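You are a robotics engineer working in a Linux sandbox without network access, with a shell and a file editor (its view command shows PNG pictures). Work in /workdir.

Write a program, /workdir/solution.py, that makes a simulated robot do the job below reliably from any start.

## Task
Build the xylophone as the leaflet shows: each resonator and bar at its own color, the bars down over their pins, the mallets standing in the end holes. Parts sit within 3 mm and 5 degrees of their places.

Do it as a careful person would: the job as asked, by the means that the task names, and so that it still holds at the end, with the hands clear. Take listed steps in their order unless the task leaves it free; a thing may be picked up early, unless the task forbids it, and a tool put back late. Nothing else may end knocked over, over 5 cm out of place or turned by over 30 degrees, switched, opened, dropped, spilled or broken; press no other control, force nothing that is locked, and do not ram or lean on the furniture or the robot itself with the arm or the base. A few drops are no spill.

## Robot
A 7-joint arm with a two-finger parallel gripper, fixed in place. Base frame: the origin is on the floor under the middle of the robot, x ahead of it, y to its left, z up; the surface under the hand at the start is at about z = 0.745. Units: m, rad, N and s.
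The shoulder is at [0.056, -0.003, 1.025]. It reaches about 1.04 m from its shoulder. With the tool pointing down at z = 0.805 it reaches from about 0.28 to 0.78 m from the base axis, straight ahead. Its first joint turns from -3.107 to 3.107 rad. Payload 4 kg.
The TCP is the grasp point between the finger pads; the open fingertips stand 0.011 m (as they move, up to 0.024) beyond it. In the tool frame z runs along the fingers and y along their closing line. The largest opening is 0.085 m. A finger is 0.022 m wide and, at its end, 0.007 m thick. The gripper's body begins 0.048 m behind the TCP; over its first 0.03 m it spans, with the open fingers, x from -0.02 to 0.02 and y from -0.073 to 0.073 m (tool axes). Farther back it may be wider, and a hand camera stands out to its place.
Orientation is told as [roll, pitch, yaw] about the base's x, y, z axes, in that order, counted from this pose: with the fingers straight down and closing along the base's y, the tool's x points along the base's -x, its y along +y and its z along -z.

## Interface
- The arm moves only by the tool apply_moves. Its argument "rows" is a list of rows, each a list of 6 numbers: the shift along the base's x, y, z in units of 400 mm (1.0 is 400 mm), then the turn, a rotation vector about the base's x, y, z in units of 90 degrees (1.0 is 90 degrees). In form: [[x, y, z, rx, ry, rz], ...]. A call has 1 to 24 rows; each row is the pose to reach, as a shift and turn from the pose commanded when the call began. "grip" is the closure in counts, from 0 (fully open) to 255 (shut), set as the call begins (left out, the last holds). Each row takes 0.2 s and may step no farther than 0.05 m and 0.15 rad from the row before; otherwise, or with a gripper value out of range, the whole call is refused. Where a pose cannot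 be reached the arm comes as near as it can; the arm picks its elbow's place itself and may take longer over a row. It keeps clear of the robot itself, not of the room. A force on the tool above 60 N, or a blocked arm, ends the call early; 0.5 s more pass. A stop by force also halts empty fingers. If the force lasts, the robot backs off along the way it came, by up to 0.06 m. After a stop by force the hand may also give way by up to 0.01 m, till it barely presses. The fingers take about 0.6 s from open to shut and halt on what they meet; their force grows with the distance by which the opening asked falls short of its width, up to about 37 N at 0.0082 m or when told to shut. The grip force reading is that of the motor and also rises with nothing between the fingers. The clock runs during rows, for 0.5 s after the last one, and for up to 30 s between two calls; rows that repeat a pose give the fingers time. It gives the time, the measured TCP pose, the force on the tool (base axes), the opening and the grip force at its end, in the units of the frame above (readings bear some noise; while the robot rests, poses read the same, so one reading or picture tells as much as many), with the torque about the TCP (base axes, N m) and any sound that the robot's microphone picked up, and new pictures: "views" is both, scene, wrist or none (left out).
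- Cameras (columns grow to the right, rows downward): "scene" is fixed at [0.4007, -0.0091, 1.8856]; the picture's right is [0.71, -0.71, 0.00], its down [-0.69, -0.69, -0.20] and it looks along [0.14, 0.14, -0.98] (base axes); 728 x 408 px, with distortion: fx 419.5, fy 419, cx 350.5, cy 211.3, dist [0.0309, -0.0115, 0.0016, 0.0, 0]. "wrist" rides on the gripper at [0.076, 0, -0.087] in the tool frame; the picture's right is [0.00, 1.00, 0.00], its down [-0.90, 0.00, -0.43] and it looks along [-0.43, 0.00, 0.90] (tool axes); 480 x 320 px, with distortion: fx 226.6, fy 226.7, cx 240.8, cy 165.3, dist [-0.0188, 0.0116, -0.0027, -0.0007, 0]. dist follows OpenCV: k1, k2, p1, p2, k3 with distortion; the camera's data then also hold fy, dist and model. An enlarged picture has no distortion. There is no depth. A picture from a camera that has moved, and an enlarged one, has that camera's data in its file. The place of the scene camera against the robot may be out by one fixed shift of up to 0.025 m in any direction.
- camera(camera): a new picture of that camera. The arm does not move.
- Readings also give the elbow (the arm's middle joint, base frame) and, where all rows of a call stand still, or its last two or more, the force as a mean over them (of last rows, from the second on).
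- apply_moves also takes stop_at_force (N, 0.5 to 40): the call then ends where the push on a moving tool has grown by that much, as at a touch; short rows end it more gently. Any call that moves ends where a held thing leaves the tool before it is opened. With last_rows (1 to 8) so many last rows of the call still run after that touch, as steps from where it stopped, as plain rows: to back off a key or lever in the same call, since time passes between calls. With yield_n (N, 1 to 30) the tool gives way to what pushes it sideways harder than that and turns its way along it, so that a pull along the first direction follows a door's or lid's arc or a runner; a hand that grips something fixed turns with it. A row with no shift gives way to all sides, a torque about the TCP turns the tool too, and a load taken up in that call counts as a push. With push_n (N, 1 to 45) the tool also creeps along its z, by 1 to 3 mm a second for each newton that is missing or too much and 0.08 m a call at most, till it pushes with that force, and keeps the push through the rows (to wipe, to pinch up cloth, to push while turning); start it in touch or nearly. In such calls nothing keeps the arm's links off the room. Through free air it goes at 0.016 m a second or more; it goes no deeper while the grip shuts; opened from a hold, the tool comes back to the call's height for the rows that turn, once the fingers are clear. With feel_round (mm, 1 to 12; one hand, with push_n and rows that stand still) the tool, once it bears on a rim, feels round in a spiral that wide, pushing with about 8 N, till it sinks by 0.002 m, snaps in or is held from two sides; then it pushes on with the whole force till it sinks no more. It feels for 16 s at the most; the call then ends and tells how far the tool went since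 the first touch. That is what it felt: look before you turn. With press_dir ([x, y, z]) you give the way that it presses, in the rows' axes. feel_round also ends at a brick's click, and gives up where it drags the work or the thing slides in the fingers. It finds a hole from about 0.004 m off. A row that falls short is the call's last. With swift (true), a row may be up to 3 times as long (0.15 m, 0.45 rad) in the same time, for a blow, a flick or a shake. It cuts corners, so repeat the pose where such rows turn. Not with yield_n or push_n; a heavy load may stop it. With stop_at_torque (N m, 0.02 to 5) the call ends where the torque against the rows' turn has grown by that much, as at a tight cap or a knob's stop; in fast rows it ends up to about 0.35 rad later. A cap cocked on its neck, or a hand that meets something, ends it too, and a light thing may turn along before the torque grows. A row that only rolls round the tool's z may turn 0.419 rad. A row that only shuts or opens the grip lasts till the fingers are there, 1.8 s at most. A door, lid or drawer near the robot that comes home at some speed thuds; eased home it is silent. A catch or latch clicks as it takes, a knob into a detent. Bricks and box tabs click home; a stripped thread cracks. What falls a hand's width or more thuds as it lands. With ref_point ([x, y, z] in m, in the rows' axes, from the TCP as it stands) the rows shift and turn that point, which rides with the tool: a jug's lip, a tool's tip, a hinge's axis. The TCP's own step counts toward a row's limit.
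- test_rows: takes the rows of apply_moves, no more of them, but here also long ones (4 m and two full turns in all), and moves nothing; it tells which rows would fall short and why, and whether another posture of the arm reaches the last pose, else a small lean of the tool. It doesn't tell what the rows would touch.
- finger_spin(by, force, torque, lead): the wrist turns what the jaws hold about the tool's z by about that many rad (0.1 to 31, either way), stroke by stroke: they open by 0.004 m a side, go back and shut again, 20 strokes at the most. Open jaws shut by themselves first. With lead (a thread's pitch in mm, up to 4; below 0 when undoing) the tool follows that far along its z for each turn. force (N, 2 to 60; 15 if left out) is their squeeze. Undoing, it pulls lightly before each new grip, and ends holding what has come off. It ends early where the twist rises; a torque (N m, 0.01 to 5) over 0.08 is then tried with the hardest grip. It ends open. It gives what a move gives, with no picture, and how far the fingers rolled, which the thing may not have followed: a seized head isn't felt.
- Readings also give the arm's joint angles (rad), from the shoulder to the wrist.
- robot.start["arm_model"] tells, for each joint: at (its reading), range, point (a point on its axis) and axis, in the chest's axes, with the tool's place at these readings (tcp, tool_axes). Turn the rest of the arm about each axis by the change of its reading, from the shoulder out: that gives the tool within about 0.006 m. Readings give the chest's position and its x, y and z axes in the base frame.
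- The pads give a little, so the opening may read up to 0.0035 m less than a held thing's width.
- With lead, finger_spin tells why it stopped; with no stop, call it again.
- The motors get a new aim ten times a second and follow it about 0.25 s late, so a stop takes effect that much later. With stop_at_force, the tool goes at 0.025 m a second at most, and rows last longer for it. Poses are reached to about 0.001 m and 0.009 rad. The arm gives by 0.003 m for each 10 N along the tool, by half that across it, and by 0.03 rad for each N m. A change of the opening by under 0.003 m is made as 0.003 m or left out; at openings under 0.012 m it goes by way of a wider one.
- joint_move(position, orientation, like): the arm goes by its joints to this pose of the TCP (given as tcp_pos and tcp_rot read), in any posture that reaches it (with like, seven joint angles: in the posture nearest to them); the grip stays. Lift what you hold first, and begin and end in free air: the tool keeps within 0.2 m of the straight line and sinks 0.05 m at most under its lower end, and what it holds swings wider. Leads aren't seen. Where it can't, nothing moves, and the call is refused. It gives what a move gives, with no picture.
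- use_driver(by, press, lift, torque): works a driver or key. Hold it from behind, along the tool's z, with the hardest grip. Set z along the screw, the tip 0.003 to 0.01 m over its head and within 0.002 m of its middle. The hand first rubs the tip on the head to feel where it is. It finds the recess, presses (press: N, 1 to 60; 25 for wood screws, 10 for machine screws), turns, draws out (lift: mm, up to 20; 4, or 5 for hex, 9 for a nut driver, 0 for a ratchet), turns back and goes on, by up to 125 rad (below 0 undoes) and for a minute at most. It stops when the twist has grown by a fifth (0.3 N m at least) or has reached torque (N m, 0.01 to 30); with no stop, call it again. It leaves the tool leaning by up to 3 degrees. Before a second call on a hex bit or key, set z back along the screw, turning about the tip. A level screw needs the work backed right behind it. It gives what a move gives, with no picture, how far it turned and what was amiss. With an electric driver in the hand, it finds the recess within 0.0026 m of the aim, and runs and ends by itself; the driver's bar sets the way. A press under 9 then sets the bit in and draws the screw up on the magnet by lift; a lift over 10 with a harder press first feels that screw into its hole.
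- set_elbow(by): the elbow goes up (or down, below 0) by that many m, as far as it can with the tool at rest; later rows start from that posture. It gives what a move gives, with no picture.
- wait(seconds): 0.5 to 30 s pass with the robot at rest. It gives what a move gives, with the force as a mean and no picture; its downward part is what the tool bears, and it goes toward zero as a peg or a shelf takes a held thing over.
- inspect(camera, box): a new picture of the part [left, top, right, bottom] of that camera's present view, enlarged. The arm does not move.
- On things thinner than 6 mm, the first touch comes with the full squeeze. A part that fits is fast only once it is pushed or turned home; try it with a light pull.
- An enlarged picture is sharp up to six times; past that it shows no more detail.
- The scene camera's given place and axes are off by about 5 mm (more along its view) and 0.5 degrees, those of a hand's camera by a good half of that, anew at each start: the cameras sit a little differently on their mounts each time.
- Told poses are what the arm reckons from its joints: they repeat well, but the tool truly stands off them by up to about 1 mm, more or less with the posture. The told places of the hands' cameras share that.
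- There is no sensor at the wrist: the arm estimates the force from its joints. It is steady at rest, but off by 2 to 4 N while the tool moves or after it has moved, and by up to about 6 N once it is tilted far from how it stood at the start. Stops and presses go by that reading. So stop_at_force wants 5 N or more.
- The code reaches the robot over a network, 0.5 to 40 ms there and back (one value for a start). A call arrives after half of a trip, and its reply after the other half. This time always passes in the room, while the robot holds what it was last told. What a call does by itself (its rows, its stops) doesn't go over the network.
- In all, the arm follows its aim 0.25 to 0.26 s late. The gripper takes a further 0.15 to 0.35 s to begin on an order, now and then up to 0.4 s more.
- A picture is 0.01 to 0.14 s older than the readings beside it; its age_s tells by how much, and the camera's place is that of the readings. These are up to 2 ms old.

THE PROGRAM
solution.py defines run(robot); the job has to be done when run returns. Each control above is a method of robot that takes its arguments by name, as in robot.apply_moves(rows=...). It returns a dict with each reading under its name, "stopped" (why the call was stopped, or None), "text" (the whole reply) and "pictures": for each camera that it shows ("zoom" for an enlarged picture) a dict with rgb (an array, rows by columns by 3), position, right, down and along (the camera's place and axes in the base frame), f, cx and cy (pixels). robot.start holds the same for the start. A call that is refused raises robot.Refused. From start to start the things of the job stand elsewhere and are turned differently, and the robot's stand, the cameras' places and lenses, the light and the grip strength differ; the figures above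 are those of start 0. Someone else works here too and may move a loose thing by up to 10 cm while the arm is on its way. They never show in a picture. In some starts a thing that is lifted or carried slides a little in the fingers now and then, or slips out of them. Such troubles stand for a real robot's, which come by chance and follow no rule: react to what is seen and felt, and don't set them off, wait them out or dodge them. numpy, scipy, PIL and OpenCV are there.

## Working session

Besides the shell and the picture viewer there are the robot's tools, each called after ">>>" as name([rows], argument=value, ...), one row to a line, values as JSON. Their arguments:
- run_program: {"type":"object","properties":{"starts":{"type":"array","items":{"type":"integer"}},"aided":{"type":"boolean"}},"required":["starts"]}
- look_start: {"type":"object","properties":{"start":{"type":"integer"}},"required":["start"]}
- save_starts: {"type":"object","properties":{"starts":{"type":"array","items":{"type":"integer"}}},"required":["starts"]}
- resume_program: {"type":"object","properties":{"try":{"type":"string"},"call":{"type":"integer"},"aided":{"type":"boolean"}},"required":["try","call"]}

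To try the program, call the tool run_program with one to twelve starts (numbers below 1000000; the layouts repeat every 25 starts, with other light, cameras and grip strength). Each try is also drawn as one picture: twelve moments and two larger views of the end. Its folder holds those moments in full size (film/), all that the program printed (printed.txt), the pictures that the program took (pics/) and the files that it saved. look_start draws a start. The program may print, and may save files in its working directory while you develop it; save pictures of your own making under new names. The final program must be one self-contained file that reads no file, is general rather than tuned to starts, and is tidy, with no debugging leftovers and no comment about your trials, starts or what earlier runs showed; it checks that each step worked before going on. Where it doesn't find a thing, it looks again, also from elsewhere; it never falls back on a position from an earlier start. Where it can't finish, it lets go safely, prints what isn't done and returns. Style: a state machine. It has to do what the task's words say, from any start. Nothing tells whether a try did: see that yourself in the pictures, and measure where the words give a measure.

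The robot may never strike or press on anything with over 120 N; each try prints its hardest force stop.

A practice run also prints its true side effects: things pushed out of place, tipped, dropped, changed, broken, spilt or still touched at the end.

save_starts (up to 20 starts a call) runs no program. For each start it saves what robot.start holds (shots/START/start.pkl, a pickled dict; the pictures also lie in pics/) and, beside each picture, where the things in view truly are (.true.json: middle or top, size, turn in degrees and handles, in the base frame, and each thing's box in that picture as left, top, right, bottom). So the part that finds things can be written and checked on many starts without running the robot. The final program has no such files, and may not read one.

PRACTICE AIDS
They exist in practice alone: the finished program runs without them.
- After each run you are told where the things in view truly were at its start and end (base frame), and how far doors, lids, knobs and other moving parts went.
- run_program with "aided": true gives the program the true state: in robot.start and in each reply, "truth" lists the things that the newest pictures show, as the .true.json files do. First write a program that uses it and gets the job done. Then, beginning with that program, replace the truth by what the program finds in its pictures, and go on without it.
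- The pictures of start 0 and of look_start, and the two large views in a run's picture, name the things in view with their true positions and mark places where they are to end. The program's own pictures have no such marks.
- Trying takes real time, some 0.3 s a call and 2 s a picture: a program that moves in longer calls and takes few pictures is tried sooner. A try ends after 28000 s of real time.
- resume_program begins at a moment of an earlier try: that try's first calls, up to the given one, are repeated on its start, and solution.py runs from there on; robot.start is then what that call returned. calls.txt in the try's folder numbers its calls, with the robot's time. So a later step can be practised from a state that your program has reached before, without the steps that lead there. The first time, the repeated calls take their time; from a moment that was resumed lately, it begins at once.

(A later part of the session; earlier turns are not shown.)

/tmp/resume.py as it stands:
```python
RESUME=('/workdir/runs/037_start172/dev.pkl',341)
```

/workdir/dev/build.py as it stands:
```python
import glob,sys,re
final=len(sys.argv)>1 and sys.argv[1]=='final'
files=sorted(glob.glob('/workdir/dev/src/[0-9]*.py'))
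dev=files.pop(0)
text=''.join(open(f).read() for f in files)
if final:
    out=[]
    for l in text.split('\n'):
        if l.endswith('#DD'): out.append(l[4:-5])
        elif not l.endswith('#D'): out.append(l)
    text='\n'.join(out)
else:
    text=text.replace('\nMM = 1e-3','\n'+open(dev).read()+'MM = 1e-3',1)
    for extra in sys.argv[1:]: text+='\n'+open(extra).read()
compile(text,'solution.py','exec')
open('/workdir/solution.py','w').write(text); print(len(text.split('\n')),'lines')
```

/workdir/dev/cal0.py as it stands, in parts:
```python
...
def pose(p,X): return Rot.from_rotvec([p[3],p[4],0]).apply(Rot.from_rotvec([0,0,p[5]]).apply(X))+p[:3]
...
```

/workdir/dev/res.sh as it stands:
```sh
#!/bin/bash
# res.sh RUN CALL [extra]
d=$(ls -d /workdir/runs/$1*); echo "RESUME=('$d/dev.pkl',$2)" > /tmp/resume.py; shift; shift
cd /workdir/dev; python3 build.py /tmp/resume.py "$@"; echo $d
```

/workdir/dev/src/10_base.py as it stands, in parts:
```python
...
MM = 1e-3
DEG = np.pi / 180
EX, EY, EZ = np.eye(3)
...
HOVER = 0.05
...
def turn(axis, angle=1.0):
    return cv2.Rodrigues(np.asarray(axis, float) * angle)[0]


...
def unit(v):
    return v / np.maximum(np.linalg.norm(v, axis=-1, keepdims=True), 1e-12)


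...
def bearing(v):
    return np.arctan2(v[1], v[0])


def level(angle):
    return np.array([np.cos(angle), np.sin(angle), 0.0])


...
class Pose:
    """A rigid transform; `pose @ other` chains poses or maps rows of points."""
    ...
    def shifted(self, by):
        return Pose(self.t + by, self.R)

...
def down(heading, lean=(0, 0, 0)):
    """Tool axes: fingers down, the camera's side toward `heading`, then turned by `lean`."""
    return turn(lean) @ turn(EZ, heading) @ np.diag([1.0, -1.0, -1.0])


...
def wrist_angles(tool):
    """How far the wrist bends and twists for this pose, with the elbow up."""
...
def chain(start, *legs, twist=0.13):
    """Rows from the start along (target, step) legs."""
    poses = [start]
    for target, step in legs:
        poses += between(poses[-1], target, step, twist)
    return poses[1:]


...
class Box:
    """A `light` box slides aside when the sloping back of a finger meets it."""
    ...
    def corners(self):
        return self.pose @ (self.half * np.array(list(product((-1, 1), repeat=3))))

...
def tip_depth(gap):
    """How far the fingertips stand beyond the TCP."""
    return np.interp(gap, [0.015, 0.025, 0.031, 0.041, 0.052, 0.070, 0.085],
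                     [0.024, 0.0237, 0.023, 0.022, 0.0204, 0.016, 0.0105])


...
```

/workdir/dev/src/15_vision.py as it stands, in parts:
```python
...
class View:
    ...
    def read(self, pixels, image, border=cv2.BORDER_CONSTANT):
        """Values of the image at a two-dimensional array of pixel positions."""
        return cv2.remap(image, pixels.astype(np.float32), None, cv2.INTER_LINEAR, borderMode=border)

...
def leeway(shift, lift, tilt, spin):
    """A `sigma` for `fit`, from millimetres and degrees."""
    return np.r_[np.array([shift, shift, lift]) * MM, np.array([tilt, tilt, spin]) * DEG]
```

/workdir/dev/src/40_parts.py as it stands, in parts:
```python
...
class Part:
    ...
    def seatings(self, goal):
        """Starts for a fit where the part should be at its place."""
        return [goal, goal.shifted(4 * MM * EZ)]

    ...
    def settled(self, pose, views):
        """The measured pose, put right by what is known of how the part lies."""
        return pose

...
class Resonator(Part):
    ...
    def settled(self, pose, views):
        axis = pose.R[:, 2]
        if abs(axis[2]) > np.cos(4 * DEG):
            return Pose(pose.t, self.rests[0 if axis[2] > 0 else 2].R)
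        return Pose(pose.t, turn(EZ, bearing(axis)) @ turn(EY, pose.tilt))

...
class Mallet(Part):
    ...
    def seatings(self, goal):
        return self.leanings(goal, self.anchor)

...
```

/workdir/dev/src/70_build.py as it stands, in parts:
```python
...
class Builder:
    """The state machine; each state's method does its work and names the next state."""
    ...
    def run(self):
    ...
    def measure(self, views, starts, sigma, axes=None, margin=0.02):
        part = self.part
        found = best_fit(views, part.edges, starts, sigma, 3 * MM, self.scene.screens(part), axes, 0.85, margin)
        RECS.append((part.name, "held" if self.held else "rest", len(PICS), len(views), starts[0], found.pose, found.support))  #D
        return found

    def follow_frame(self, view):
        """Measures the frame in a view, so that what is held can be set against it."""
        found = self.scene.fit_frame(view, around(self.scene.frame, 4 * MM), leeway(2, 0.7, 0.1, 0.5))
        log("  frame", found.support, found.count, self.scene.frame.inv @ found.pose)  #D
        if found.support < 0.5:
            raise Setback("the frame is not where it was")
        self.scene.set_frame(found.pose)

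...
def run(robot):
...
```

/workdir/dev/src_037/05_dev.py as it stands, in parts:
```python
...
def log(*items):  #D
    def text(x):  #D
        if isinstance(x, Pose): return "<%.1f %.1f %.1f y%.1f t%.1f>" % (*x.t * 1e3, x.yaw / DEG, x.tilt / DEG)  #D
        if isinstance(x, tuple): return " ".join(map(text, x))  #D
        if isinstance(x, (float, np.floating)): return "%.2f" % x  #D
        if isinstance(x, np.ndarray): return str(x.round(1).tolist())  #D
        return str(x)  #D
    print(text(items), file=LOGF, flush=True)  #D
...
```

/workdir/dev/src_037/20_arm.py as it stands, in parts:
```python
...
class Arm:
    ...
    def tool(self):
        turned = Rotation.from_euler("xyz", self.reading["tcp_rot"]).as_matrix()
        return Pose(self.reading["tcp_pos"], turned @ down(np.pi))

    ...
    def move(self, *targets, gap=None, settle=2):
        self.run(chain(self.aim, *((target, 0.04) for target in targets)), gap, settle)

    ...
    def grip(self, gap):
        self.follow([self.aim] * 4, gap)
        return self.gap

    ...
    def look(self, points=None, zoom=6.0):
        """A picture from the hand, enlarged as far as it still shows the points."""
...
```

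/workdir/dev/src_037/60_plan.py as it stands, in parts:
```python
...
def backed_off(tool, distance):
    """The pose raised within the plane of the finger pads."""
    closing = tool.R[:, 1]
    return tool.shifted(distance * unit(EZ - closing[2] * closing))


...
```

View /workdir/runs/040_start172/film.png

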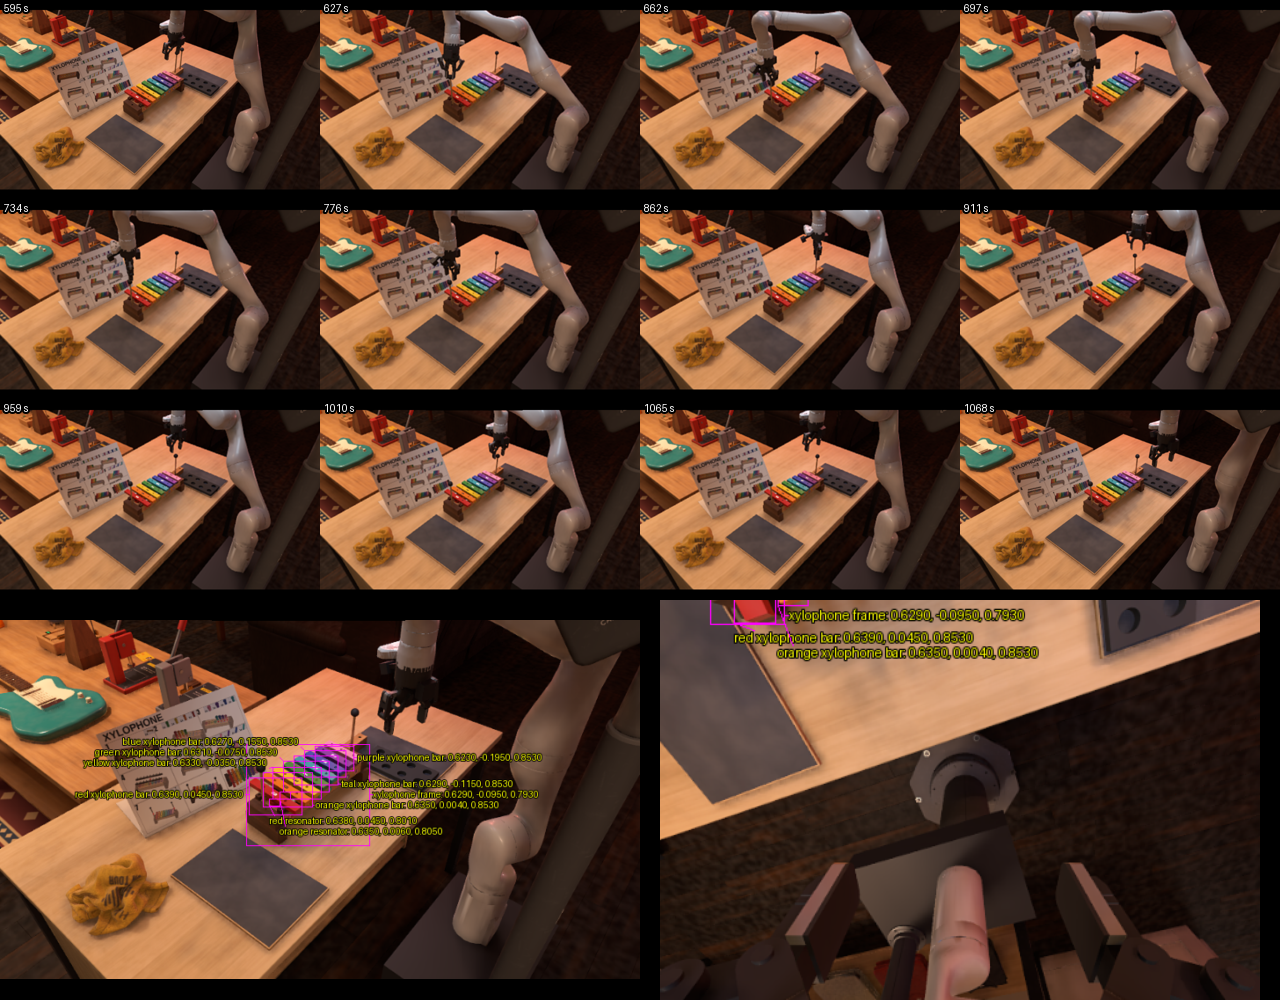

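```bash
cd /workdir/dev && cat > exp3.py <<'EOF'
def look_lean(self, tag):
    arm, scene, part, seat = self.arm, self.scene, self.part, self.transfer.seat
    deck = Box(scene.frame @ Pose(seat.t * EX), np.array([0.075, 0.05, 0])).corners()
    view = arm.look(np.vstack([deck, part.corners()]))
    self.follow_frame(view)
    goal = scene.frame @ Pose(seat.t)
    found = self.measure([view], part.seatings(goal), leeway(1.5, 2, 1, 1))
    part.pose = part.settled(found.pose, [view])
    head, tip = ((part.pose @ p - goal @ p) / MM for p in (0 * EZ, part.tip))
    R = turn(EZ, -arm.aim.yaw)
    print(tag, "sup %.2f" % found.support, "head", (R @ head).round(1), "tip", (R @ tip)[:2].round(1), "tilt %.1f" % (part.pose.tilt / DEG), "H %.1f" % np.hypot(*head[:2]))
    return goal
def push(self, goal, step, rest, knock=False):
    arm, part = self.arm, self.part
    head = part.pose.t
    way = level(bearing(head - goal.t)) if not knock else level(np.random.rand() * 6.28)
    opening = 0.015
    nest = 0.011 + np.sqrt(part.HEAD ** 2 - opening ** 2 / 4)
    z = goal.t[2] + tip_depth(opening) - 0.010
    start = np.r_[head[:2], z] + (nest + 0.005) * way
    end = np.r_[goal.t[:2], z] + (nest + rest) * way
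    R = min((down(bearing(way) + k * np.pi) for k in (0, 1)), key=lambda R: abs(wrist_angles(Pose(start, R))[1]))
    arm.move(Pose(start + HOVER * EZ, R), gap=opening, settle=1)
    arm.run(chain(arm.aim, (Pose(start, R), 0.012)), settle=2)
    arm.run(chain(arm.aim, (Pose(end, R), step)), settle=5)
    off = (arm.tool.t - end) / MM
    g = arm.gap
    back = Pose(end + 0.010 * way, R)
    arm.run(chain(arm.aim, (back, 0.005), (back.shifted(HOVER * EZ), 0.03)), settle=0)
    arm.move(Pose(np.r_[goal.t[:2], z + HOVER], R), gap=0.045, settle=3)
    return look_lean(self, "knock" if knock else "   push step %.1f rest %.1f off %s side %d gap %.1f" % (step / MM, rest / MM, (R.T @ off).round(1), round(R[:, 0] @ way), g / MM))
_check = Builder.check
def check(self):
    if isinstance(self.part, Mallet):
        goal = look_lean(self, "first")
        np.random.seed(1)
        for rep in range(2):
            for step, rest in product((1, 2), (2, 0.5, -1, -2.5)):
                for k in range(3):
                    if np.hypot(*(self.part.pose.t - goal.t)[:2]) < 3 * MM:
                        goal = push(self, goal, 0.004, -0.007, True)
                goal = push(self, goal, step * MM, rest * MM)
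    return _check(self)
Builder.check = check
EOF
./res.sh 037_start172 341 exp3.py
```

```text
2371 lines
/workdir/runs/037_start172
```

>>> resume_program(try="037_start172", call=341)

```text
start 172: the program ran to its end; ended at 1072 s after 283 calls; force stops 0; side effects: none; picture: runs/041_start172/film.png
truly, at the start (base frame, m): xylophone frame middle [0.629, -0.095, 0.793], turned -93.0 degrees; red resonator middle [0.536, -0.413, 0.795], turned -90.0 degrees; red xylophone bar middle [0.524, 0.25, 0.761], turned 1.0 degrees; orange resonator middle [0.478, -0.357, 0.791], turned -90.0 degrees; orange xylophone bar middle [0.651, 0.244, 0.761], turned 1.0 degrees; yellow resonator middle [0.594, -0.413, 0.787], turned -90.0 degrees; yellow xylophone bar middle [0.396, 0.177, 0.761], turned -178.0 degrees; green resonator middle [0.42, -0.357, 0.785], turned -90.0 degrees; green xylophone bar middle [0.608, 0.251, 0.761], turned 1.0 degrees; teal resonator middle [0.478, -0.413, 0.781], turned -90.0 degrees; teal xylophone bar middle [0.483, 0.241, 0.761], turned 1.0 degrees; blue resonator middle [0.594, -0.357, 0.778], turned -90.0 degrees; blue xylophone bar middle [0.692, 0.253, 0.761], turned 1.0 degrees; purple resonator middle [0.42, -0.413, 0.776], turned -90.0 degrees; purple xylophone bar middle [0.567, 0.242, 0.761], turned 1.0 degrees; pink resonator middle [0.536, -0.357, 0.774], turned -90.0 degrees
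truly, at the end (base frame, m): xylophone frame middle [0.629, -0.095, 0.793], turned -93.0 degrees; red resonator middle [0.638, 0.045, 0.801], turned -33.0 degrees; red xylophone bar middle [0.639, 0.045, 0.853], turned -93.0 degrees; orange resonator middle [0.635, 0.006, 0.805], turned 12.0 degrees; orange xylophone bar middle [0.635, 0.004, 0.853], turned -93.0 degrees; yellow resonator middle [0.633, -0.035, 0.809], turned 12.0 degrees; yellow xylophone bar middle [0.633, -0.035, 0.853], turned -93.0 degrees; green resonator middle [0.63, -0.075, 0.811], turned -108.0 degrees; green xylophone bar middle [0.631, -0.075, 0.853], turned -93.0 degrees; teal resonator middle [0.629, -0.115, 0.815], turned -108.0 degrees; teal xylophone bar middle [0.629, -0.115, 0.853], turned -93.0 degrees; blue resonator middle [0.626, -0.155, 0.818], turned 161.0 degrees; blue xylophone bar middle [0.627, -0.155, 0.853], turned -93.0 degrees; purple resonator middle [0.624, -0.195, 0.82], turned -108.0 degrees; purple xylophone bar middle [0.623, -0.195, 0.853], turned -93.0 degrees; pink resonator middle [0.621, -0.235, 0.821], turned -124.0 degrees
.6] tilt 0.4 H 1.5
knock sup 1.00 head [-10.1   2.5   0.1] tip [-0.2 -0.3] tilt 3.3 H 10.4
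   push step 2.0 rest -2.5 off [-0.6  0.  -0.4] side -1 gap 14.8 sup 1.00 head [ 1.1 -0.8 -0.6] tip [ 1.9 -0. ] tilt 0.4 H 1.4
first sup 1.00 head [-0.9 -2.6  0.3] tip [-0.3 -0.2] tilt 0.8 H 2.8
knock sup 1.00 head [ 8.4 -0.2 -0.3] tip [-1.1 -0.1] tilt 3.0 H 8.4
   push step 1.0 rest 2.0 off [0.2 0.2 0.2] side 1 gap 15.1 sup 0.98 head [-1.1  4.1  0.3] tip [-0.5 -0.3] tilt 1.4 H 4.2
   push step 1.0 rest 0.5 off [-0.4 -0.1 -0.4] side -1 gap 15.1 sup 0.98 head [-0.5 -0.5 -0.2] tip [-1.1 -0.1] tilt 0.3 H 0.7
knock sup 0.92 head [-8.1  1.5 -0.4] tip [ 0.7 -0.2] tilt 2.8 H 8.2
   push step 1.0 rest -1.0 off [ 0.  -0.2  0.3] side -1 gap 14.8 sup 0.95 head [-4.9 -3.5  0.1] tip [-2.2 -0.2] tilt 1.3 H 6.1
   push step 1.0 rest -2.5 off [-0.1 -0.5 -0.3] side -1 gap 14.8 sup 0.98 head [4.3 7.2 0.4] tip [-3.6  0.4] tilt 3.4 H 8.4
   push step 2.0 rest 2.0 off [-0.2  0.3  0.1] side 1 gap 14.8 sup 1.00 head [-2.  -4.8  0.8] tip [0.5 0.4] tilt 1.9 H 5.2
   push step 2.0 rest 0.5 off [-0.2  0.4  0.1] side -1 gap 14.8 sup 0.95 head [-1.1 -8.5 -0.9] tip [3.2 1.2] tilt 3.4 H 8.6
   push step 2.0 rest -1.0 off [0.6 0.5 0.2] side 1 gap 14.8 sup 0.95 head [ 4.5  4.8 -0.1] tip [-0.  -0.2] tilt 2.1 H 6.6
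   push step 2.0 rest -2.5 off [0.1 0.4 0. ] side 1 gap 14.8 sup 1.00 head [ 5.1 -0.7  0.7] tip [0.8 0.2] tilt 1.4 H 5.2
   push step 1.0 rest 2.0 off [-0.2  0.1 -0.3] side 1 gap 14.8 sup 1.00 head [-5.9  0.3  1. ] tip [0.1 0.3] tilt 1.9 H 5.9
   push step 1.0 rest 0.5 off [-0.3  0.  -0.4] side -1 gap 14.8 sup 1.00 head [-1.7 -0.4  0.9] tip [-0.6  0.3] tilt 0.5 H 1.8
knock sup 1.00 head [-8.4 -0.8  0.1] tip [2.6 0.1] tilt 3.5 H 8.4
   push step 1.0 rest -1.0 off [ 0.1 -0.3 -0.3] side -1 gap 14.8 sup 1.00 head [2.3 3.2 0.3] tip [ 0.4 -0.4] tilt 1.3 H 4.0
   push step 1.0 rest -2.5 off [ 0.2  0.2 -0.3] side 1 gap 14.8 sup 0.98 head [-6.9  5.5  0.3] tip [ 1.9 -1.3] tilt 3.6 H 8.8
   push step 2.0 rest 2.0 off [-0.2  0.1 -0.3] side -1 gap 14.8 sup 0.93 head [0.6 6.1 0. ] tip [ 1.6 -1.1] tilt 2.3 H 6.1
   push step 2.0 rest 0.5 off [-0.1  0.2 -0.1] side -1 gap 14.8 sup 0.98 head [ 1.   4.3 -0.1] tip [-1.5  0.6] tilt 1.4 H 4.4
   push step 2.0 rest -1.0 off [0.3 0.2 0.3] side 1 gap 14.8 sup 1.00 head [-4.3 -0.1  0.4] tip [ 1.6 -0.7] tilt 1.9 H 4.3
   push step 2.0 rest -2.5 off [-0.4 -0.  -0.4] side -1 gap 14.8 sup 1.00 head [ 4.2 -1.5  0.3] tip [ 0.5 -0.7] tilt 1.2 H 4.5
The xylophone is built.
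```

```bash
cd /workdir/runs/041_start172 && head -40 printed.txt
```

```text
first sup 0.93 head [1.6 5.4 0.5] tip [-0.8 -0. ] tilt 1.9 H 5.6
   push step 1.0 rest 2.0 off [0.3 0.4 0.1] side 1 gap 15.1 sup 0.99 head [ 0.9 -0.6 -0.6] tip [1.5 0. ] tilt 0.3 H 1.1
knock sup 1.00 head [ 8.8 -1.8 -0.4] tip [-0.4  0.5] tilt 3.1 H 9.0
   push step 1.0 rest 0.5 off [-0.  -0.4 -0.3] side 1 gap 15.1 sup 0.98 head [8.1 0.9 0.3] tip [-1.  -0.2] tilt 2.9 H 8.1
   push step 1.0 rest -1.0 off [ 0.2  0.  -0.4] side 1 gap 14.8 sup 0.94 head [-3.8  2.7  0.2] tip [ 0.7 -0.5] tilt 1.7 H 4.7
   push step 1.0 rest -2.5 off [-0.2  0.2 -0.5] side -1 gap 15.1 sup 0.98 head [ 0.2 -0.6  0.4] tip [ 0.5 -0.3] tilt 0.1 H 0.6
knock sup 0.98 head [ 5.1  0.1 -0.8] tip [1.1 0.3] tilt 1.2 H 5.1
   push step 2.0 rest 2.0 off [0.1 0.4 0.1] side 1 gap 14.8 sup 0.99 head [-2.6 -6.8 -0.9] tip [2.2 0.9] tilt 2.9 H 7.3
   push step 2.0 rest 0.5 off [-0.   0.1 -0.4] side 1 gap 14.8 sup 0.93 head [-6.6  4.3 -0.3] tip [ 2.3 -1. ] tilt 3.3 H 7.9
   push step 2.0 rest -1.0 off [ 0.1 -0.   0.3] side -1 gap 14.8 sup 1.00 head [5.9 3.5 0.5] tip [-1.8 -0.2] tilt 2.7 H 6.8
   push step 2.0 rest -2.5 off [ 0.6  0.2 -0. ] side 1 gap 14.8 sup 0.97 head [-1.   0.3  0.5] tip [-0.4  0.2] tilt 0.2 H 1.0
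knock sup 0.98 head [-8.8  0.4 -0.3] tip [1.9 0.4] tilt 3.4 H 8.8
   push step 1.0 rest 2.0 off [ 0.2  0.1 -0.3] side -1 gap 14.8 sup 0.99 head [-0.1 -6.1 -0.7] tip [2.6 1. ] tilt 2.4 H 6.1
   push step 1.0 rest 0.5 off [-0.2  0.1 -0.3] side -1 gap 14.8 sup 0.99 head [-0.4 -0.9 -0.4] tip [ 0.6 -0.7] tilt 0.3 H 1.0
knock sup 0.98 head [ 5.3 -0.6  0.2] tip [0.4 0.7] tilt 1.6 H 5.3
   push step 1.0 rest -1.0 off [ 0.5 -0.4 -0.2] side 1 gap 14.8 sup 0.98 head [-6.8 -5.6  0.2] tip [0.7 1.2] tilt 3.2 H 8.8
   push step 1.0 rest -2.5 off [-0.2 -0.1 -0. ] side -1 gap 14.8 sup 0.96 head [ 3.2 -1.9  0.4] tip [-0.2  0.5] tilt 1.3 H 3.8
   push step 2.0 rest 2.0 off [-0.  -0.4  0.3] side 1 gap 14.8 sup 0.98 head [-5.5 -6.6  0.6] tip [-0.5  1.2] tilt 3.0 H 8.6
   push step 2.0 rest 0.5 off [-0.3  0.2  0.4] side -1 gap 14.8 sup 0.96 head [ 1.4 -3.5 -0.5] tip [3.3 0.7] tilt 1.5 H 3.8
   push step 2.0 rest -1.0 off [-0.1  0.1 -0.1] side -1 gap 14.8 sup 0.92 head [ 1.4  0.3 -0.7] tip [ 2.1 -0.6] tilt 0.4 H 1.5
knock sup 1.00 head [-10.1   2.5   0.1] tip [-0.2 -0.3] tilt 3.3 H 10.4
   push step 2.0 rest -2.5 off [-0.6  0.  -0.4] side -1 gap 14.8 sup 1.00 head [ 1.1 -0.8 -0.6] tip [ 1.9 -0. ] tilt 0.4 H 1.4
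first sup 1.00 head [-0.9 -2.6  0.3] tip [-0.3 -0.2] tilt 0.8 H 2.8
knock sup 1.00 head [ 8.4 -0.2 -0.3] tip [-1.1 -0.1] tilt 3.0 H 8.4
   push step 1.0 rest 2.0 off [0.2 0.2 0.2] side 1 gap 15.1 sup 0.98 head [-1.1  4.1  0.3] tip [-0.5 -0.3] tilt 1.4 H 4.2
   push step 1.0 rest 0.5 off [-0.4 -0.1 -0.4] side -1 gap 15.1 sup 0.98 head [-0.5 -0.5 -0.2] tip [-1.1 -0.1] tilt 0.3 H 0.7
knock sup 0.92 head [-8.1  1.5 -0.4] tip [ 0.7 -0.2] tilt 2.8 H 8.2
   push step 1.0 rest -1.0 off [ 0.  -0.2  0.3] side -1 gap 14.8 sup 0.95 head [-4.9 -3.5  0.1] tip [-2.2 -0.2] tilt 1.3 H 6.1
   push step 1.0 rest -2.5 off [-0.1 -0.5 -0.3] side -1 gap 14.8 sup 0.98 head [4.3 7.2 0.4] tip [-3.6  0.4] tilt 3.4 H 8.4
   push step 2.0 rest 2.0 off [-0.2  0.3  0.1] side 1 gap 14.8 sup 1.00 head [-2.  -4.8  0.8] tip [0.5 0.4] tilt 1.9 H 5.2
   push step 2.0 rest 0.5 off [-0.2  0.4  0.1] side -1 gap 14.8 sup 0.95 head [-1.1 -8.5 -0.9] tip [3.2 1.2] tilt 3.4 H 8.6
   push step 2.0 rest -1.0 off [0.6 0.5 0.2] side 1 gap 14.8 sup 0.95 head [ 4.5  4.8 -0.1] tip [-0.  -0.2] tilt 2.1 H 6.6
   push step 2.0 rest -2.5 off [0.1 0.4 0. ] side 1 gap 14.8 sup 1.00 head [ 5.1 -0.7  0.7] tip [0.8 0.2] tilt 1.4 H 5.2
   push step 1.0 rest 2.0 off [-0.2  0.1 -0.3] side 1 gap 14.8 sup 1.00 head [-5.9  0.3  1. ] tip [0.1 0.3] tilt 1.9 H 5.9
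   push step 1.0 rest 0.5 off [-0.3  0.  -0.4] side -1 gap 14.8 sup 1.00 head [-1.7 -0.4  0.9] tip [-0.6  0.3] tilt 0.5 H 1.8
knock sup 1.00 head [-8.4 -0.8  0.1] tip [2.6 0.1] tilt 3.5 H 8.4
   push step 1.0 rest -1.0 off [ 0.1 -0.3 -0.3] side -1 gap 14.8 sup 1.00 head [2.3 3.2 0.3] tip [ 0.4 -0.4] tilt 1.3 H 4.0
   push step 1.0 rest -2.5 off [ 0.2  0.2 -0.3] side 1 gap 14.8 sup 0.98 head [-6.9  5.5  0.3] tip [ 1.9 -1.3] tilt 3.6 H 8.8
   push step 2.0 rest 2.0 off [-0.2  0.1 -0.3] side -1 gap 14.8 sup 0.93 head [0.6 6.1 0. ] tip [ 1.6 -1.1] tilt 2.3 H 6.1
   push step 2.0 rest 0.5 off [-0.1  0.2 -0.1] side -1 gap 14.8 sup 0.98 head [ 1.   4.3 -0.1] tip [-1.5  0.6] tilt 1.4 H 4.4
```

```bash
cd /workdir/dev && python3 - <<'EOF'
s=open('exp3.py').read()
s=s[:s.index('_check =')]+'''
def squeeze(self, goal, to, back):
    arm, part = self.arm, self.part
    lean = (part.pose.t - goal.t) * (1, 1, 0)
    foot = goal.t + back * (unit(lean) * MM - 0.2 * lean) / 0.8
    tool = min((Pose(foot + (tip_depth(0.025) - 0.008) * EZ, down(bearing(lean) + k * np.pi / 2)) for k in (-1, 1)), key=lambda t: abs(wrist_angles(t)[1]))
    arm.move(tool.shifted(HOVER * EZ), gap=0.055, settle=1)
    arm.run(chain(arm.aim, (tool, 0.012)), settle=3)
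    off = tool.R.T @ (arm.tool.t - tool.t) / MM
    arm.grip(0.0248 + to); g = arm.gap; f = arm.reading["grip_force"]
    arm.grip(0.045)
    arm.run(chain(arm.aim, (backed_off(arm.aim, 0.02), 0.01), (backed_off(arm.aim, HOVER), 0.03)))
    return look_lean(self, "   squeeze %.1f back %d from %.1f gap %.1f f %.0f off %s" % (to / MM, back, np.linalg.norm(lean) / MM, g / MM, f, off.round(1)))
_check = Builder.check
def check(self):
    if isinstance(self.part, Mallet):
        goal = look_lean(self, "first")
        np.random.seed(1)
        for rep in range(4):
            for to, back in product((-0.5, 0.6, 1.8, 3), (0, 1)):
                for k in range(3):
                    if np.hypot(*(self.part.pose.t - goal.t)[:2]) < 3 * MM:
                        goal = push(self, goal, 0.004, -0.007, True)
                goal = squeeze(self, goal, to * MM, back)
    return _check(self)
Builder.check = check
'''
open('exp4.py','w').write(s.replace('print(tag,','log("EXP", tag,'))
EOF
./res.sh 037_start172 341 exp4.py
```

```text
2384 lines
/workdir/runs/037_start172
```

>>> resume_program(try="037_start172", call=341)

```text
start 172: the program ran to its end; ended at 1414 s after 487 calls; force stops 0; side effects: none; picture: runs/042_start172/film.png
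truly, at the start (base frame, m): xylophone frame middle [0.629, -0.095, 0.793], turned -93.0 degrees; red resonator middle [0.536, -0.413, 0.795], turned -90.0 degrees; red xylophone bar middle [0.524, 0.25, 0.761], turned 1.0 degrees; orange resonator middle [0.478, -0.357, 0.791], turned -90.0 degrees; orange xylophone bar middle [0.651, 0.244, 0.761], turned 1.0 degrees; yellow resonator middle [0.594, -0.413, 0.787], turned -90.0 degrees; yellow xylophone bar middle [0.396, 0.177, 0.761], turned -178.0 degrees; green resonator middle [0.42, -0.357, 0.785], turned -90.0 degrees; green xylophone bar middle [0.608, 0.251, 0.761], turned 1.0 degrees; teal resonator middle [0.478, -0.413, 0.781], turned -90.0 degrees; teal xylophone bar middle [0.483, 0.241, 0.761], turned 1.0 degrees; blue resonator middle [0.594, -0.357, 0.778], turned -90.0 degrees; blue xylophone bar middle [0.692, 0.253, 0.761], turned 1.0 degrees; purple resonator middle [0.42, -0.413, 0.776], turned -90.0 degrees; purple xylophone bar middle [0.567, 0.242, 0.761], turned 1.0 degrees; pink resonator middle [0.536, -0.357, 0.774], turned -90.0 degrees
truly, at the end (base frame, m): xylophone frame middle [0.629, -0.095, 0.793], turned -93.0 degrees; red resonator middle [0.638, 0.045, 0.801], turned -33.0 degrees; red xylophone bar middle [0.639, 0.045, 0.853], turned -93.0 degrees; orange resonator middle [0.635, 0.006, 0.805], turned 12.0 degrees; orange xylophone bar middle [0.635, 0.004, 0.853], turned -93.0 degrees; yellow resonator middle [0.633, -0.035, 0.809], turned 12.0 degrees; yellow xylophone bar middle [0.633, -0.035, 0.853], turned -93.0 degrees; green resonator middle [0.63, -0.075, 0.811], turned -108.0 degrees; green xylophone bar middle [0.631, -0.075, 0.853], turned -93.0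 degrees; teal resonator middle [0.629, -0.115, 0.815], turned -108.0 degrees; teal xylophone bar middle [0.629, -0.115, 0.853], turned -93.0 degrees; blue resonator middle [0.626, -0.155, 0.818], turned 161.0 degrees; blue xylophone bar middle [0.627, -0.155, 0.853], turned -93.0 degrees; purple resonator middle [0.624, -0.195, 0.82], turned -108.0 degrees; purple xylophone bar middle [0.623, -0.195, 0.853], turned -93.0 degrees; pink resonator middle [0.621, -0.235, 0.821], turned -124.0 degrees
The xylophone is built.
```

```bash
cd /workdir/runs/042_start172 && grep "^EXP" log.txt | grep squeeze | sed 's/EXP *squeeze//; s/sup [0-9.]* //; s/tip \[[^]]*\] //' | sort -s -k1,1n -k3,3n
```

```text
 -0.5 back 0 from 8.6 gap 24.8 f 2 off [-0.4  0.   0.1] head [-1.7, -10.1, -0.3] tilt 3.5 H 10.2
 -0.5 back 0 from 7.0 gap 24.8 f 0 off [-0.1 -0.3  0. ] head [-0.4, 7.9, -0.4] tilt 2.7 H 7.9
 -0.5 back 0 from 6.9 gap 24.8 f 0 off [-0.3 -0.1 -0.4] head [-5.4, 7.3, 0.3] tilt 3.0 H 9.1
 -0.5 back 0 from 3.5 gap 24.8 f 0 off [ 0.1  0.  -0.1] head [-2.1, 7.0, 0.7] tilt 2.3 H 7.3
 -0.5 back 0 from 8.5 gap 24.8 f 1 off [-0.1 -0.2 -0.2] head [-1.7, 9.8, 0.3] tilt 3.7 H 10.0
 -0.5 back 0 from 8.1 gap 24.8 f 0 off [ 0.1 -0.3 -0. ] head [3.6, 7.6, 0.3] tilt 3.1 H 8.4
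 -0.5 back 0 from 9.5 gap 24.8 f 0 off [ 0.1 -0.3 -0.1] head [-5.9, 6.1, 1.0] tilt 3.3 H 8.5
 -0.5 back 0 from 5.0 gap 24.8 f 0 off [-0.4 -0.  -0.3] head [-2.8, -7.5, 0.6] tilt 2.7 H 8.0
 -0.5 back 1 from 10.2 gap 24.8 f 0 off [0.4 0.1 0.1] head [1.3, 4.5, -0.6] tilt 1.5 H 4.6
 -0.5 back 1 from 7.9 gap 24.8 f 0 off [0.1 0.1 0.3] head [3.0, -0.7, -0.6] tilt 0.9 H 3.1
 -0.5 back 1 from 9.1 gap 24.8 f 0 off [ 0.1 -0.1  0.2] head [-1.1, -9.3, -0.3] tilt 3.6 H 9.4
 -0.5 back 1 from 7.3 gap 24.8 f 0 off [-0.5 -0.1 -0.2] head [0.2, 6.9, 0.2] tilt 2.3 H 6.9
 -0.5 back 1 from 10.0 gap 24.8 f 0 off [0.1 0.  0.2] head [-2.6, 1.1, 0.4] tilt 1.2 H 2.8
 -0.5 back 1 from 8.4 gap 24.8 f 0 off [-0.  -0.1 -0.1] head [5.2, -0.4, -0.3] tilt 1.8 H 5.2
 -0.5 back 1 from 8.5 gap 24.8 f 0 off [0.  0.3 0.1] head [-0.5, 3.9, 0.5] tilt 1.1 H 3.9
 -0.5 back 1 from 8.0 gap 24.8 f 0 off [ 0.1 -0.2  0.2] head [0.4, -7.4, 0.5] tilt 2.8 H 7.5
 0.6 back 0 from 4.6 gap 25.7 f 0 off [-0.5 -0.2  0.3] head [-5.9, 0.6, -0.1] tilt 1.6 H 5.9
 0.6 back 0 from 3.1 gap 25.7 f 0 off [ 0.  -0.1  0.2] head [-8.5, -0.3, -0.2] tilt 3.3 H 8.5
 0.6 back 0 from 9.4 gap 25.7 f 0 off [-0.   0.2  0.3] head [-4.5, -5.4, 0.7] tilt 2.3 H 7.0
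 0.6 back 0 from 6.9 gap 26.0 f 0 off [-0.3  0.3  0.1] head [3.8, 0.2, 0.1] tilt 1.2 H 3.8
 0.6 back 0 from 8.5 gap 25.7 f 0 off [0.1 0.2 0.2] head [-5.5, 0.1, 0.8] tilt 1.9 H 5.5
 0.6 back 0 from 5.2 gap 25.7 f 0 off [-0.1 -0.4 -0.4] head [-1.0, -1.8, 0.5] tilt 0.6 H 2.1
 0.6 back 0 from 3.9 gap 26.0 f 0 off [-0.6 -0.  -0.1] head [2.1, 5.4, -0.3] tilt 1.7 H 5.8
 0.6 back 0 from 7.5 gap 24.8 f 0 off [-0.3  0.3  0.1] head [-5.5, -2.2, 1.0] tilt 1.4 H 5.9
 0.6 back 1 from 5.9 gap 25.7 f 0 off [-0.  -0.2 -0.3] head [-6.6, -0.3, 0.7] tilt 1.7 H 6.6
 0.6 back 1 from 8.5 gap 25.7 f 0 off [-0.   0.1 -0.1] head [-1.8, 7.8, -0.2] tilt 2.8 H 8.0
 0.6 back 1 from 7.0 gap 25.7 f 0 off [ 0.5  0.2 -0.3] head [-5.7, -0.7, 0.1] tilt 1.6 H 5.7
 0.6 back 1 from 3.8 gap 26.0 f 0 off [-0.4 -0.  -0.1] head [-1.9, -0.1, 0.0] tilt 0.3 H 1.9
 0.6 back 1 from 5.5 gap 25.7 f 0 off [-0.1  0.2 -0.2] head [-1.4, 3.1, -0.1] tilt 1.1 H 3.5
 0.6 back 1 from 8.1 gap 25.7 f 0 off [-0.4 -0.1 -0.2] head [5.7, -0.9, 0.5] tilt 1.4 H 5.8
 0.6 back 1 from 5.8 gap 26.0 f 0 off [0.2 0.2 0.2] head [1.7, -3.8, 0.0] tilt 1.5 H 4.2
 0.6 back 1 from 5.9 gap 24.8 f 0 off [ 0.2  0.2 -0.2] head [2.0, 4.5, 1.1] tilt 1.7 H 4.9
 1.8 back 0 from 6.6 gap 26.9 f 0 off [-0.1 -0.1  0.3] head [6.0, 3.1, -1.0] tilt 1.8 H 6.8
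 1.8 back 0 from 8.0 gap 26.9 f 0 off [-0.   0.5 -0.2] head [-0.6, -1.1, -0.3] tilt 0.3 H 1.2
 1.8 back 0 from 5.7 gap 26.9 f 0 off [-0.1  0.2  0.4] head [-7.6, -4.6, -0.7] tilt 3.5 H 8.9
 1.8 back 0 from 6.2 gap 26.9 f 0 off [-0.5  0.2  0.3] head [4.1, -2.2, -0.3] tilt 1.5 H 4.6
 1.8 back 0 from 3.5 gap 26.9 f 0 off [-0.1  0.2  0. ] head [7.0, -1.0, -0.6] tilt 1.6 H 7.1
 1.8 back 0 from 5.8 gap 26.9 f 0 off [-0.1  0.1 -0.2] head [-8.3, 0.7, -0.5] tilt 2.8 H 8.3
 1.8 back 0 from 4.2 gap 26.9 f 0 off [ 0.1 -0.3 -0.5] head [-4.2, 1.2, 0.5] tilt 0.9 H 4.4
 1.8 back 0 from 4.9 gap 26.9 f 0 off [-0.3  0.2  0.1] head [1.6, 0.1, 0.8] tilt 0.3 H 1.6
 1.8 back 1 from 6.8 gap 26.9 f 0 off [-0.4 -0.2 -0.3] head [-5.0, 0.3, 0.1] tilt 1.6 H 5.0
 1.8 back 1 from 5.4 gap 26.9 f 0 off [-0. -0.  0.] head [4.4, 6.4, -0.1] tilt 2.5 H 7.7
 1.8 back 1 from 8.9 gap 26.9 f 0 off [-0.3  0.3  0.1] head [4.2, -0.8, 0.1] tilt 1.5 H 4.3
 1.8 back 1 from 4.6 gap 26.9 f 0 off [ 0.1  0.3 -0.3] head [2.1, 3.8, -1.0] tilt 1.5 H 4.3
 1.8 back 1 from 7.1 gap 26.9 f 0 off [-0.3  0.3 -0.3] head [-5.6, -0.4, 0.2] tilt 1.4 H 5.6
 1.8 back 1 from 8.3 gap 26.9 f 0 off [ 0.2 -0.2 -0.1] head [-2.3, 0.4, 1.1] tilt 0.4 H 2.3
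 1.8 back 1 from 4.4 gap 26.9 f 0 off [ 0.1 -0.1  0. ] head [-5.6, 0.7, 1.2] tilt 1.9 H 5.7
 1.8 back 1 from 9.1 gap 26.9 f 0 off [-0.2  0.1  0.4] head [-1.1, 0.9, 0.6] tilt 0.0 H 1.4
 3.0 back 0 from 5.0 gap 27.5 f 0 off [ 0.   0.2 -0.3] head [8.4, -1.7, -0.7] tilt 2.6 H 8.5
 3.0 back 0 from 7.7 gap 27.5 f 0 off [-0.2  0.3  0. ] head [8.4, -0.9, -0.2] tilt 2.8 H 8.5
 3.0 back 0 from 4.3 gap 28.1 f 0 off [ 0.3 -0.3 -0.4] head [-3.9, 5.3, -0.8] tilt 2.8 H 6.6
 3.0 back 0 from 4.3 gap 28.1 f 0 off [ 0.  -0.2 -0.6] head [-2.0, -5.0, -0.5] tilt 1.8 H 5.4
 3.0 back 0 from 5.6 gap 27.5 f 0 off [ 0.4  0.  -0.2] head [6.7, 0.6, -0.3] tilt 1.5 H 6.8
 3.0 back 0 from 8.9 gap 27.5 f 0 off [-0.2  0.2  0.3] head [1.6, -8.6, -0.7] tilt 3.3 H 8.7
 3.0 back 0 from 5.7 gap 28.1 f 0 off [-0.1  0.  -0.3] head [2.2, 0.9, -1.3] tilt 0.4 H 2.4
 3.0 back 0 from 10.0 gap 28.1 f 0 off [-0.1 -0.3  0. ] head [-1.1, 5.0, 0.1] tilt 1.5 H 5.1
 3.0 back 1 from 8.5 gap 27.5 f 0 off [-0.   0.7  0.6] head [-7.0, 0.5, 1.0] tilt 1.7 H 7.0
 3.0 back 1 from 8.5 gap 27.5 f 0 off [0.3 0.  0.1] head [-0.9, 1.3, -0.3] tilt 0.4 H 1.6
 3.0 back 1 from 6.6 gap 28.1 f 0 off [ 0.2 -0.3 -0.1] head [3.4, -0.7, -0.3] tilt 1.2 H 3.5
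 3.0 back 1 from 5.4 gap 28.1 f 0 off [-0.4 -0.1  0.2] head [4.1, 0.8, -0.2] tilt 1.1 H 4.2
 3.0 back 1 from 6.8 gap 27.5 f 0 off [-0.3  0.4  0.2] head [-0.8, 8.0, -0.1] tilt 2.6 H 8.1
 3.0 back 1 from 8.7 gap 27.5 f 0 off [-0.  -0.2  0.4] head [-7.4, -5.9, 0.3] tilt 3.0 H 9.5
 3.0 back 1 from 5.7 gap 28.1 f 0 off [-0.   0.   0.1] head [-4.6, 1.7, 1.4] tilt 1.8 H 5.0
 3.0 back 1 from 5.1 gap 28.1 f 0 off [ 0.1 -0.2  0.2] head [-7.8, 0.7, 0.2] tilt 2.9 H 7.9
```

```bash
cd /workdir/dev && python3 - <<'EOF'
s=open('exp3.py').read()
s=s[:s.index('_check =')]+'''
_check = Builder.check
def check(self):
    if isinstance(self.part, Mallet):
        goal = look_lean(self, "first")
        np.random.seed(1)
        H = lambda: np.hypot(*(self.part.pose.t - goal.t)[:2])
        for rep in range(6):
            for rest in (-2.2, -3.2, -4.2, -5.2):
                if H() < 5.3 * MM:
                    self.arm.robot.wait(seconds=20)
                    goal = look_lean(self, "waited")
                for k in range(3):
                    if H() < 5.3 * MM:
                        goal = push(self, goal, 0.004, -0.007, True)
                goal = push(self, goal, 1.5 * MM, rest * MM)
    return _check(self)
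Builder.check = check
'''
s=s.replace('"   push step %.1f rest %.1f off %s side %d gap %.1f" % (step / MM, rest / MM, (R.T @ off).round(1), round(R[:, 0] @ way), g / MM)','"push %.1f from %.1f side %d" % (rest / MM, np.hypot(*(head - goal.t)[:2]) / MM, round(R[:, 0] @ way))')
open('exp5.py','w').write(s.replace('print(tag,','log("EXP", tag,'))
EOF
./res.sh 037_start172 341 exp5.py
```

```text
2376 lines
/workdir/runs/037_start172
```

>>> resume_program(try="037_start172", call=341)

```text
start 172: the program ran to its end; ended at 1681 s after 468 calls; force stops 0; side effects: none; picture: runs/043_start172/film.png
truly, at the start (base frame, m): xylophone frame middle [0.629, -0.095, 0.793], turned -93.0 degrees; red resonator middle [0.536, -0.413, 0.795], turned -90.0 degrees; red xylophone bar middle [0.524, 0.25, 0.761], turned 1.0 degrees; orange resonator middle [0.478, -0.357, 0.791], turned -90.0 degrees; orange xylophone bar middle [0.651, 0.244, 0.761], turned 1.0 degrees; yellow resonator middle [0.594, -0.413, 0.787], turned -90.0 degrees; yellow xylophone bar middle [0.396, 0.177, 0.761], turned -178.0 degrees; green resonator middle [0.42, -0.357, 0.785], turned -90.0 degrees; green xylophone bar middle [0.608, 0.251, 0.761], turned 1.0 degrees; teal resonator middle [0.478, -0.413, 0.781], turned -90.0 degrees; teal xylophone bar middle [0.483, 0.241, 0.761], turned 1.0 degrees; blue resonator middle [0.594, -0.357, 0.778], turned -90.0 degrees; blue xylophone bar middle [0.692, 0.253, 0.761], turned 1.0 degrees; purple resonator middle [0.42, -0.413, 0.776], turned -90.0 degrees; purple xylophone bar middle [0.567, 0.242, 0.761], turned 1.0 degrees; pink resonator middle [0.536, -0.357, 0.774], turned -90.0 degrees
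truly, at the end (base frame, m): xylophone frame middle [0.629, -0.095, 0.793], turned -93.0 degrees; red resonator middle [0.638, 0.045, 0.801], turned -33.0 degrees; red xylophone bar middle [0.639, 0.045, 0.853], turned -93.0 degrees; orange resonator middle [0.635, 0.006, 0.805], turned 12.0 degrees; orange xylophone bar middle [0.635, 0.004, 0.853], turned -93.0 degrees; yellow resonator middle [0.632, -0.035, 0.809], turned 12.0 degrees; yellow xylophone bar middle [0.633, -0.035, 0.853], turned -93.0 degrees; green resonator middle [0.63, -0.075, 0.811], turned -108.0 degrees; green xylophone bar middle [0.631, -0.075, 0.853], turned -93.0 degrees; teal resonator middle [0.628, -0.115, 0.815], turned -108.0 degrees; teal xylophone bar middle [0.629, -0.115, 0.853], turned -93.0 degrees; blue resonator middle [0.626, -0.155, 0.818], turned 161.0 degrees; blue xylophone bar middle [0.627, -0.155, 0.853], turned -93.0 degrees; purple resonator middle [0.624, -0.195, 0.82], turned -108.0 degrees; purple xylophone bar middle [0.623, -0.195, 0.853], turned -93.0 degrees; pink resonator middle [0.621, -0.235, 0.821], turned -124.0 degrees
The xylophone is built.
```

```bash
cd /workdir/runs/043_start172 && grep "^EXP" log.txt | grep -v knock | sed 's/EXP *//; s/sup [0-9.]* //; s/tip \[[^]]*\] //' | awk '/^waited/{printf "  -> %s", $NF; next}{printf "\n%s", $0}' | sort -s -k2,2n
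```

```text
push -5.2 from 7.1 side 1 head [-8.8, -1.1, 0.0] tilt 3.4 H 8.9
push -5.2 from 10.9 side -1 head [4.7, 0.3, 0.1] tilt 1.3 H 4.7  -> 4.8
push -5.2 from 5.5 side 1 head [-7.5, -0.5, -0.4] tilt 3.3 H 7.5
push -5.2 from 9.6 side -1 head [4.2, -0.3, -0.7] tilt 1.0 H 4.2  -> 4.3
push -5.2 from 7.6 side 1 head [-8.6, 1.2, -0.4] tilt 3.4 H 8.7
push -5.2 from 5.6 side 1 head [-8.6, -0.6, 0.1] tilt 3.3 H 8.7
push -5.2 from 5.3 side -1 head [7.6, -5.0, 0.8] tilt 3.0 H 9.1
push -5.2 from 5.6 side -1 head [6.0, -0.1, -0.4] tilt 1.5 H 6.0
push -5.2 from 8.2 side 1 head [-9.6, -4.4, 0.9] tilt 3.7 H 10.5
push -5.2 from 8.7 side -1 head [4.6, 0.3, 0.7] tilt 1.3 H 4.6  -> 4.2
push -5.2 from 9.0 side -1 head [4.7, -0.9, 0.6] tilt 1.2 H 4.8  -> 5.0
push -5.2 from 5.4 side -1 head [6.4, 3.2, -0.1] tilt 1.9 H 7.2
push -4.2 from 8.7 side -1 head [4.6, -5.4, -0.5] tilt 2.3 H 7.1
push -4.2 from 10.4 side -1 head [-10.9, 0.3, 0.5] tilt 3.3 H 10.9
push -4.2 from 6.2 side -1 head [5.1, -2.0, -0.4] tilt 1.2 H 5.5
push -4.2 from 7.4 side -1 head [4.5, -1.9, 0.3] tilt 1.4 H 4.9  -> 4.9
push -4.2 from 5.8 side -1 head [6.6, -3.8, -0.5] tilt 2.5 H 7.6
push -4.2 from 9.2 side -1 head [5.3, -1.8, -0.4] tilt 1.3 H 5.6
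push -4.2 from 5.8 side -1 head [5.0, -1.7, -0.4] tilt 1.9 H 5.3
push -4.2 from 9.3 side 1 head [-5.6, -0.1, 1.0] tilt 1.6 H 5.6
push -4.2 from 7.3 side -1 head [7.3, -3.8, 0.8] tilt 2.6 H 8.2
push -4.2 from 10.6 side -1 head [-7.2, 5.0, 0.6] tilt 3.4 H 8.7
push -4.2 from 10.3 side -1 head [3.7, 0.1, 0.8] tilt 1.2 H 3.7  -> 3.8
push -4.2 from 8.5 side 1 head [-5.4, -0.2, 1.1] tilt 1.7 H 5.4
push -3.2 from 7.7 side 1 head [-7.1, -5.1, 0.4] tilt 3.1 H 8.7
push -3.2 from 9.0 side -1 head [3.7, -0.5, 0.3] tilt 1.3 H 3.7  -> 3.8
push -3.2 from 9.3 side -1 head [-2.2, 5.8, -0.6] tilt 2.3 H 6.2
push -3.2 from 6.0 side 1 head [-6.4, -3.7, -0.3] tilt 3.3 H 7.4
push -3.2 from 5.8 side 1 head [-5.5, -1.9, 0.7] tilt 1.7 H 5.8
push -3.2 from 5.9 side 1 head [-7.3, -5.6, -0.0] tilt 3.6 H 9.2
push -3.2 from 5.4 side 1 head [-5.7, -1.1, 0.4] tilt 1.5 H 5.8
push -3.2 from 6.0 side 1 head [3.6, -0.2, 0.3] tilt 1.6 H 3.6  -> 3.6
push -3.2 from 6.1 side -1 head [1.1, -7.3, -0.3] tilt 2.8 H 7.3
push -3.2 from 8.1 side -1 head [2.3, 1.3, -0.5] tilt 0.4 H 2.7  -> 2.7
push -3.2 from 10.0 side -1 head [2.6, 0.9, 0.0] tilt 0.5 H 2.7  -> 2.8
push -3.2 from 5.3 side -1 head [6.8, 5.0, 0.1] tilt 3.3 H 8.5
push -2.2 from 8.4 side 1 head [-3.4, -2.5, -0.1] tilt 1.7 H 4.2  -> 4.1
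push -2.2 from 8.9 side -1 head [-4.3, -7.9, -0.4] tilt 3.5 H 9.0
push -2.2 from 9.5 side 1 head [-4.8, 0.2, 0.7] tilt 1.6 H 4.8  -> 5.1
push -2.2 from 7.5 side -1 head [5.3, -2.6, 0.0] tilt 1.6 H 6.0
push -2.2 from 7.8 side -1 head [2.8, -5.0, -0.8] tilt 1.4 H 5.8
push -2.2 from 8.7 side -1 head [2.5, 0.1, -0.7] tilt 0.2 H 2.5  -> 2.6
push -2.2 from 5.4 side -1 head [2.9, -4.4, -0.7] tilt 1.9 H 5.3  -> 5.4
push -2.2 from 9.1 side 1 head [-4.6, -3.8, 0.9] tilt 2.1 H 6.0
push -2.2 from 6.0 side 1 head [-5.7, 2.1, 0.7] tilt 1.7 H 6.1
push -2.2 from 10.5 side -1 head [2.5, 0.9, -0.0] tilt 0.6 H 2.6  -> 2.6
push -2.2 from 9.3 side 1 head [-4.0, 0.3, 0.4] tilt 1.4 H 4.0  -> 4.0
push -2.2 from 7.5 side 1 head [-5.2, 1.2, 0.3] tilt 1.5 H 5.3

first head [7.7, 3.4, 0.2] tilt 2.9 H 8.4
first head [-4.6, 2.5, 0.1] tilt 1.8 H 5.2  -> 5.4
```

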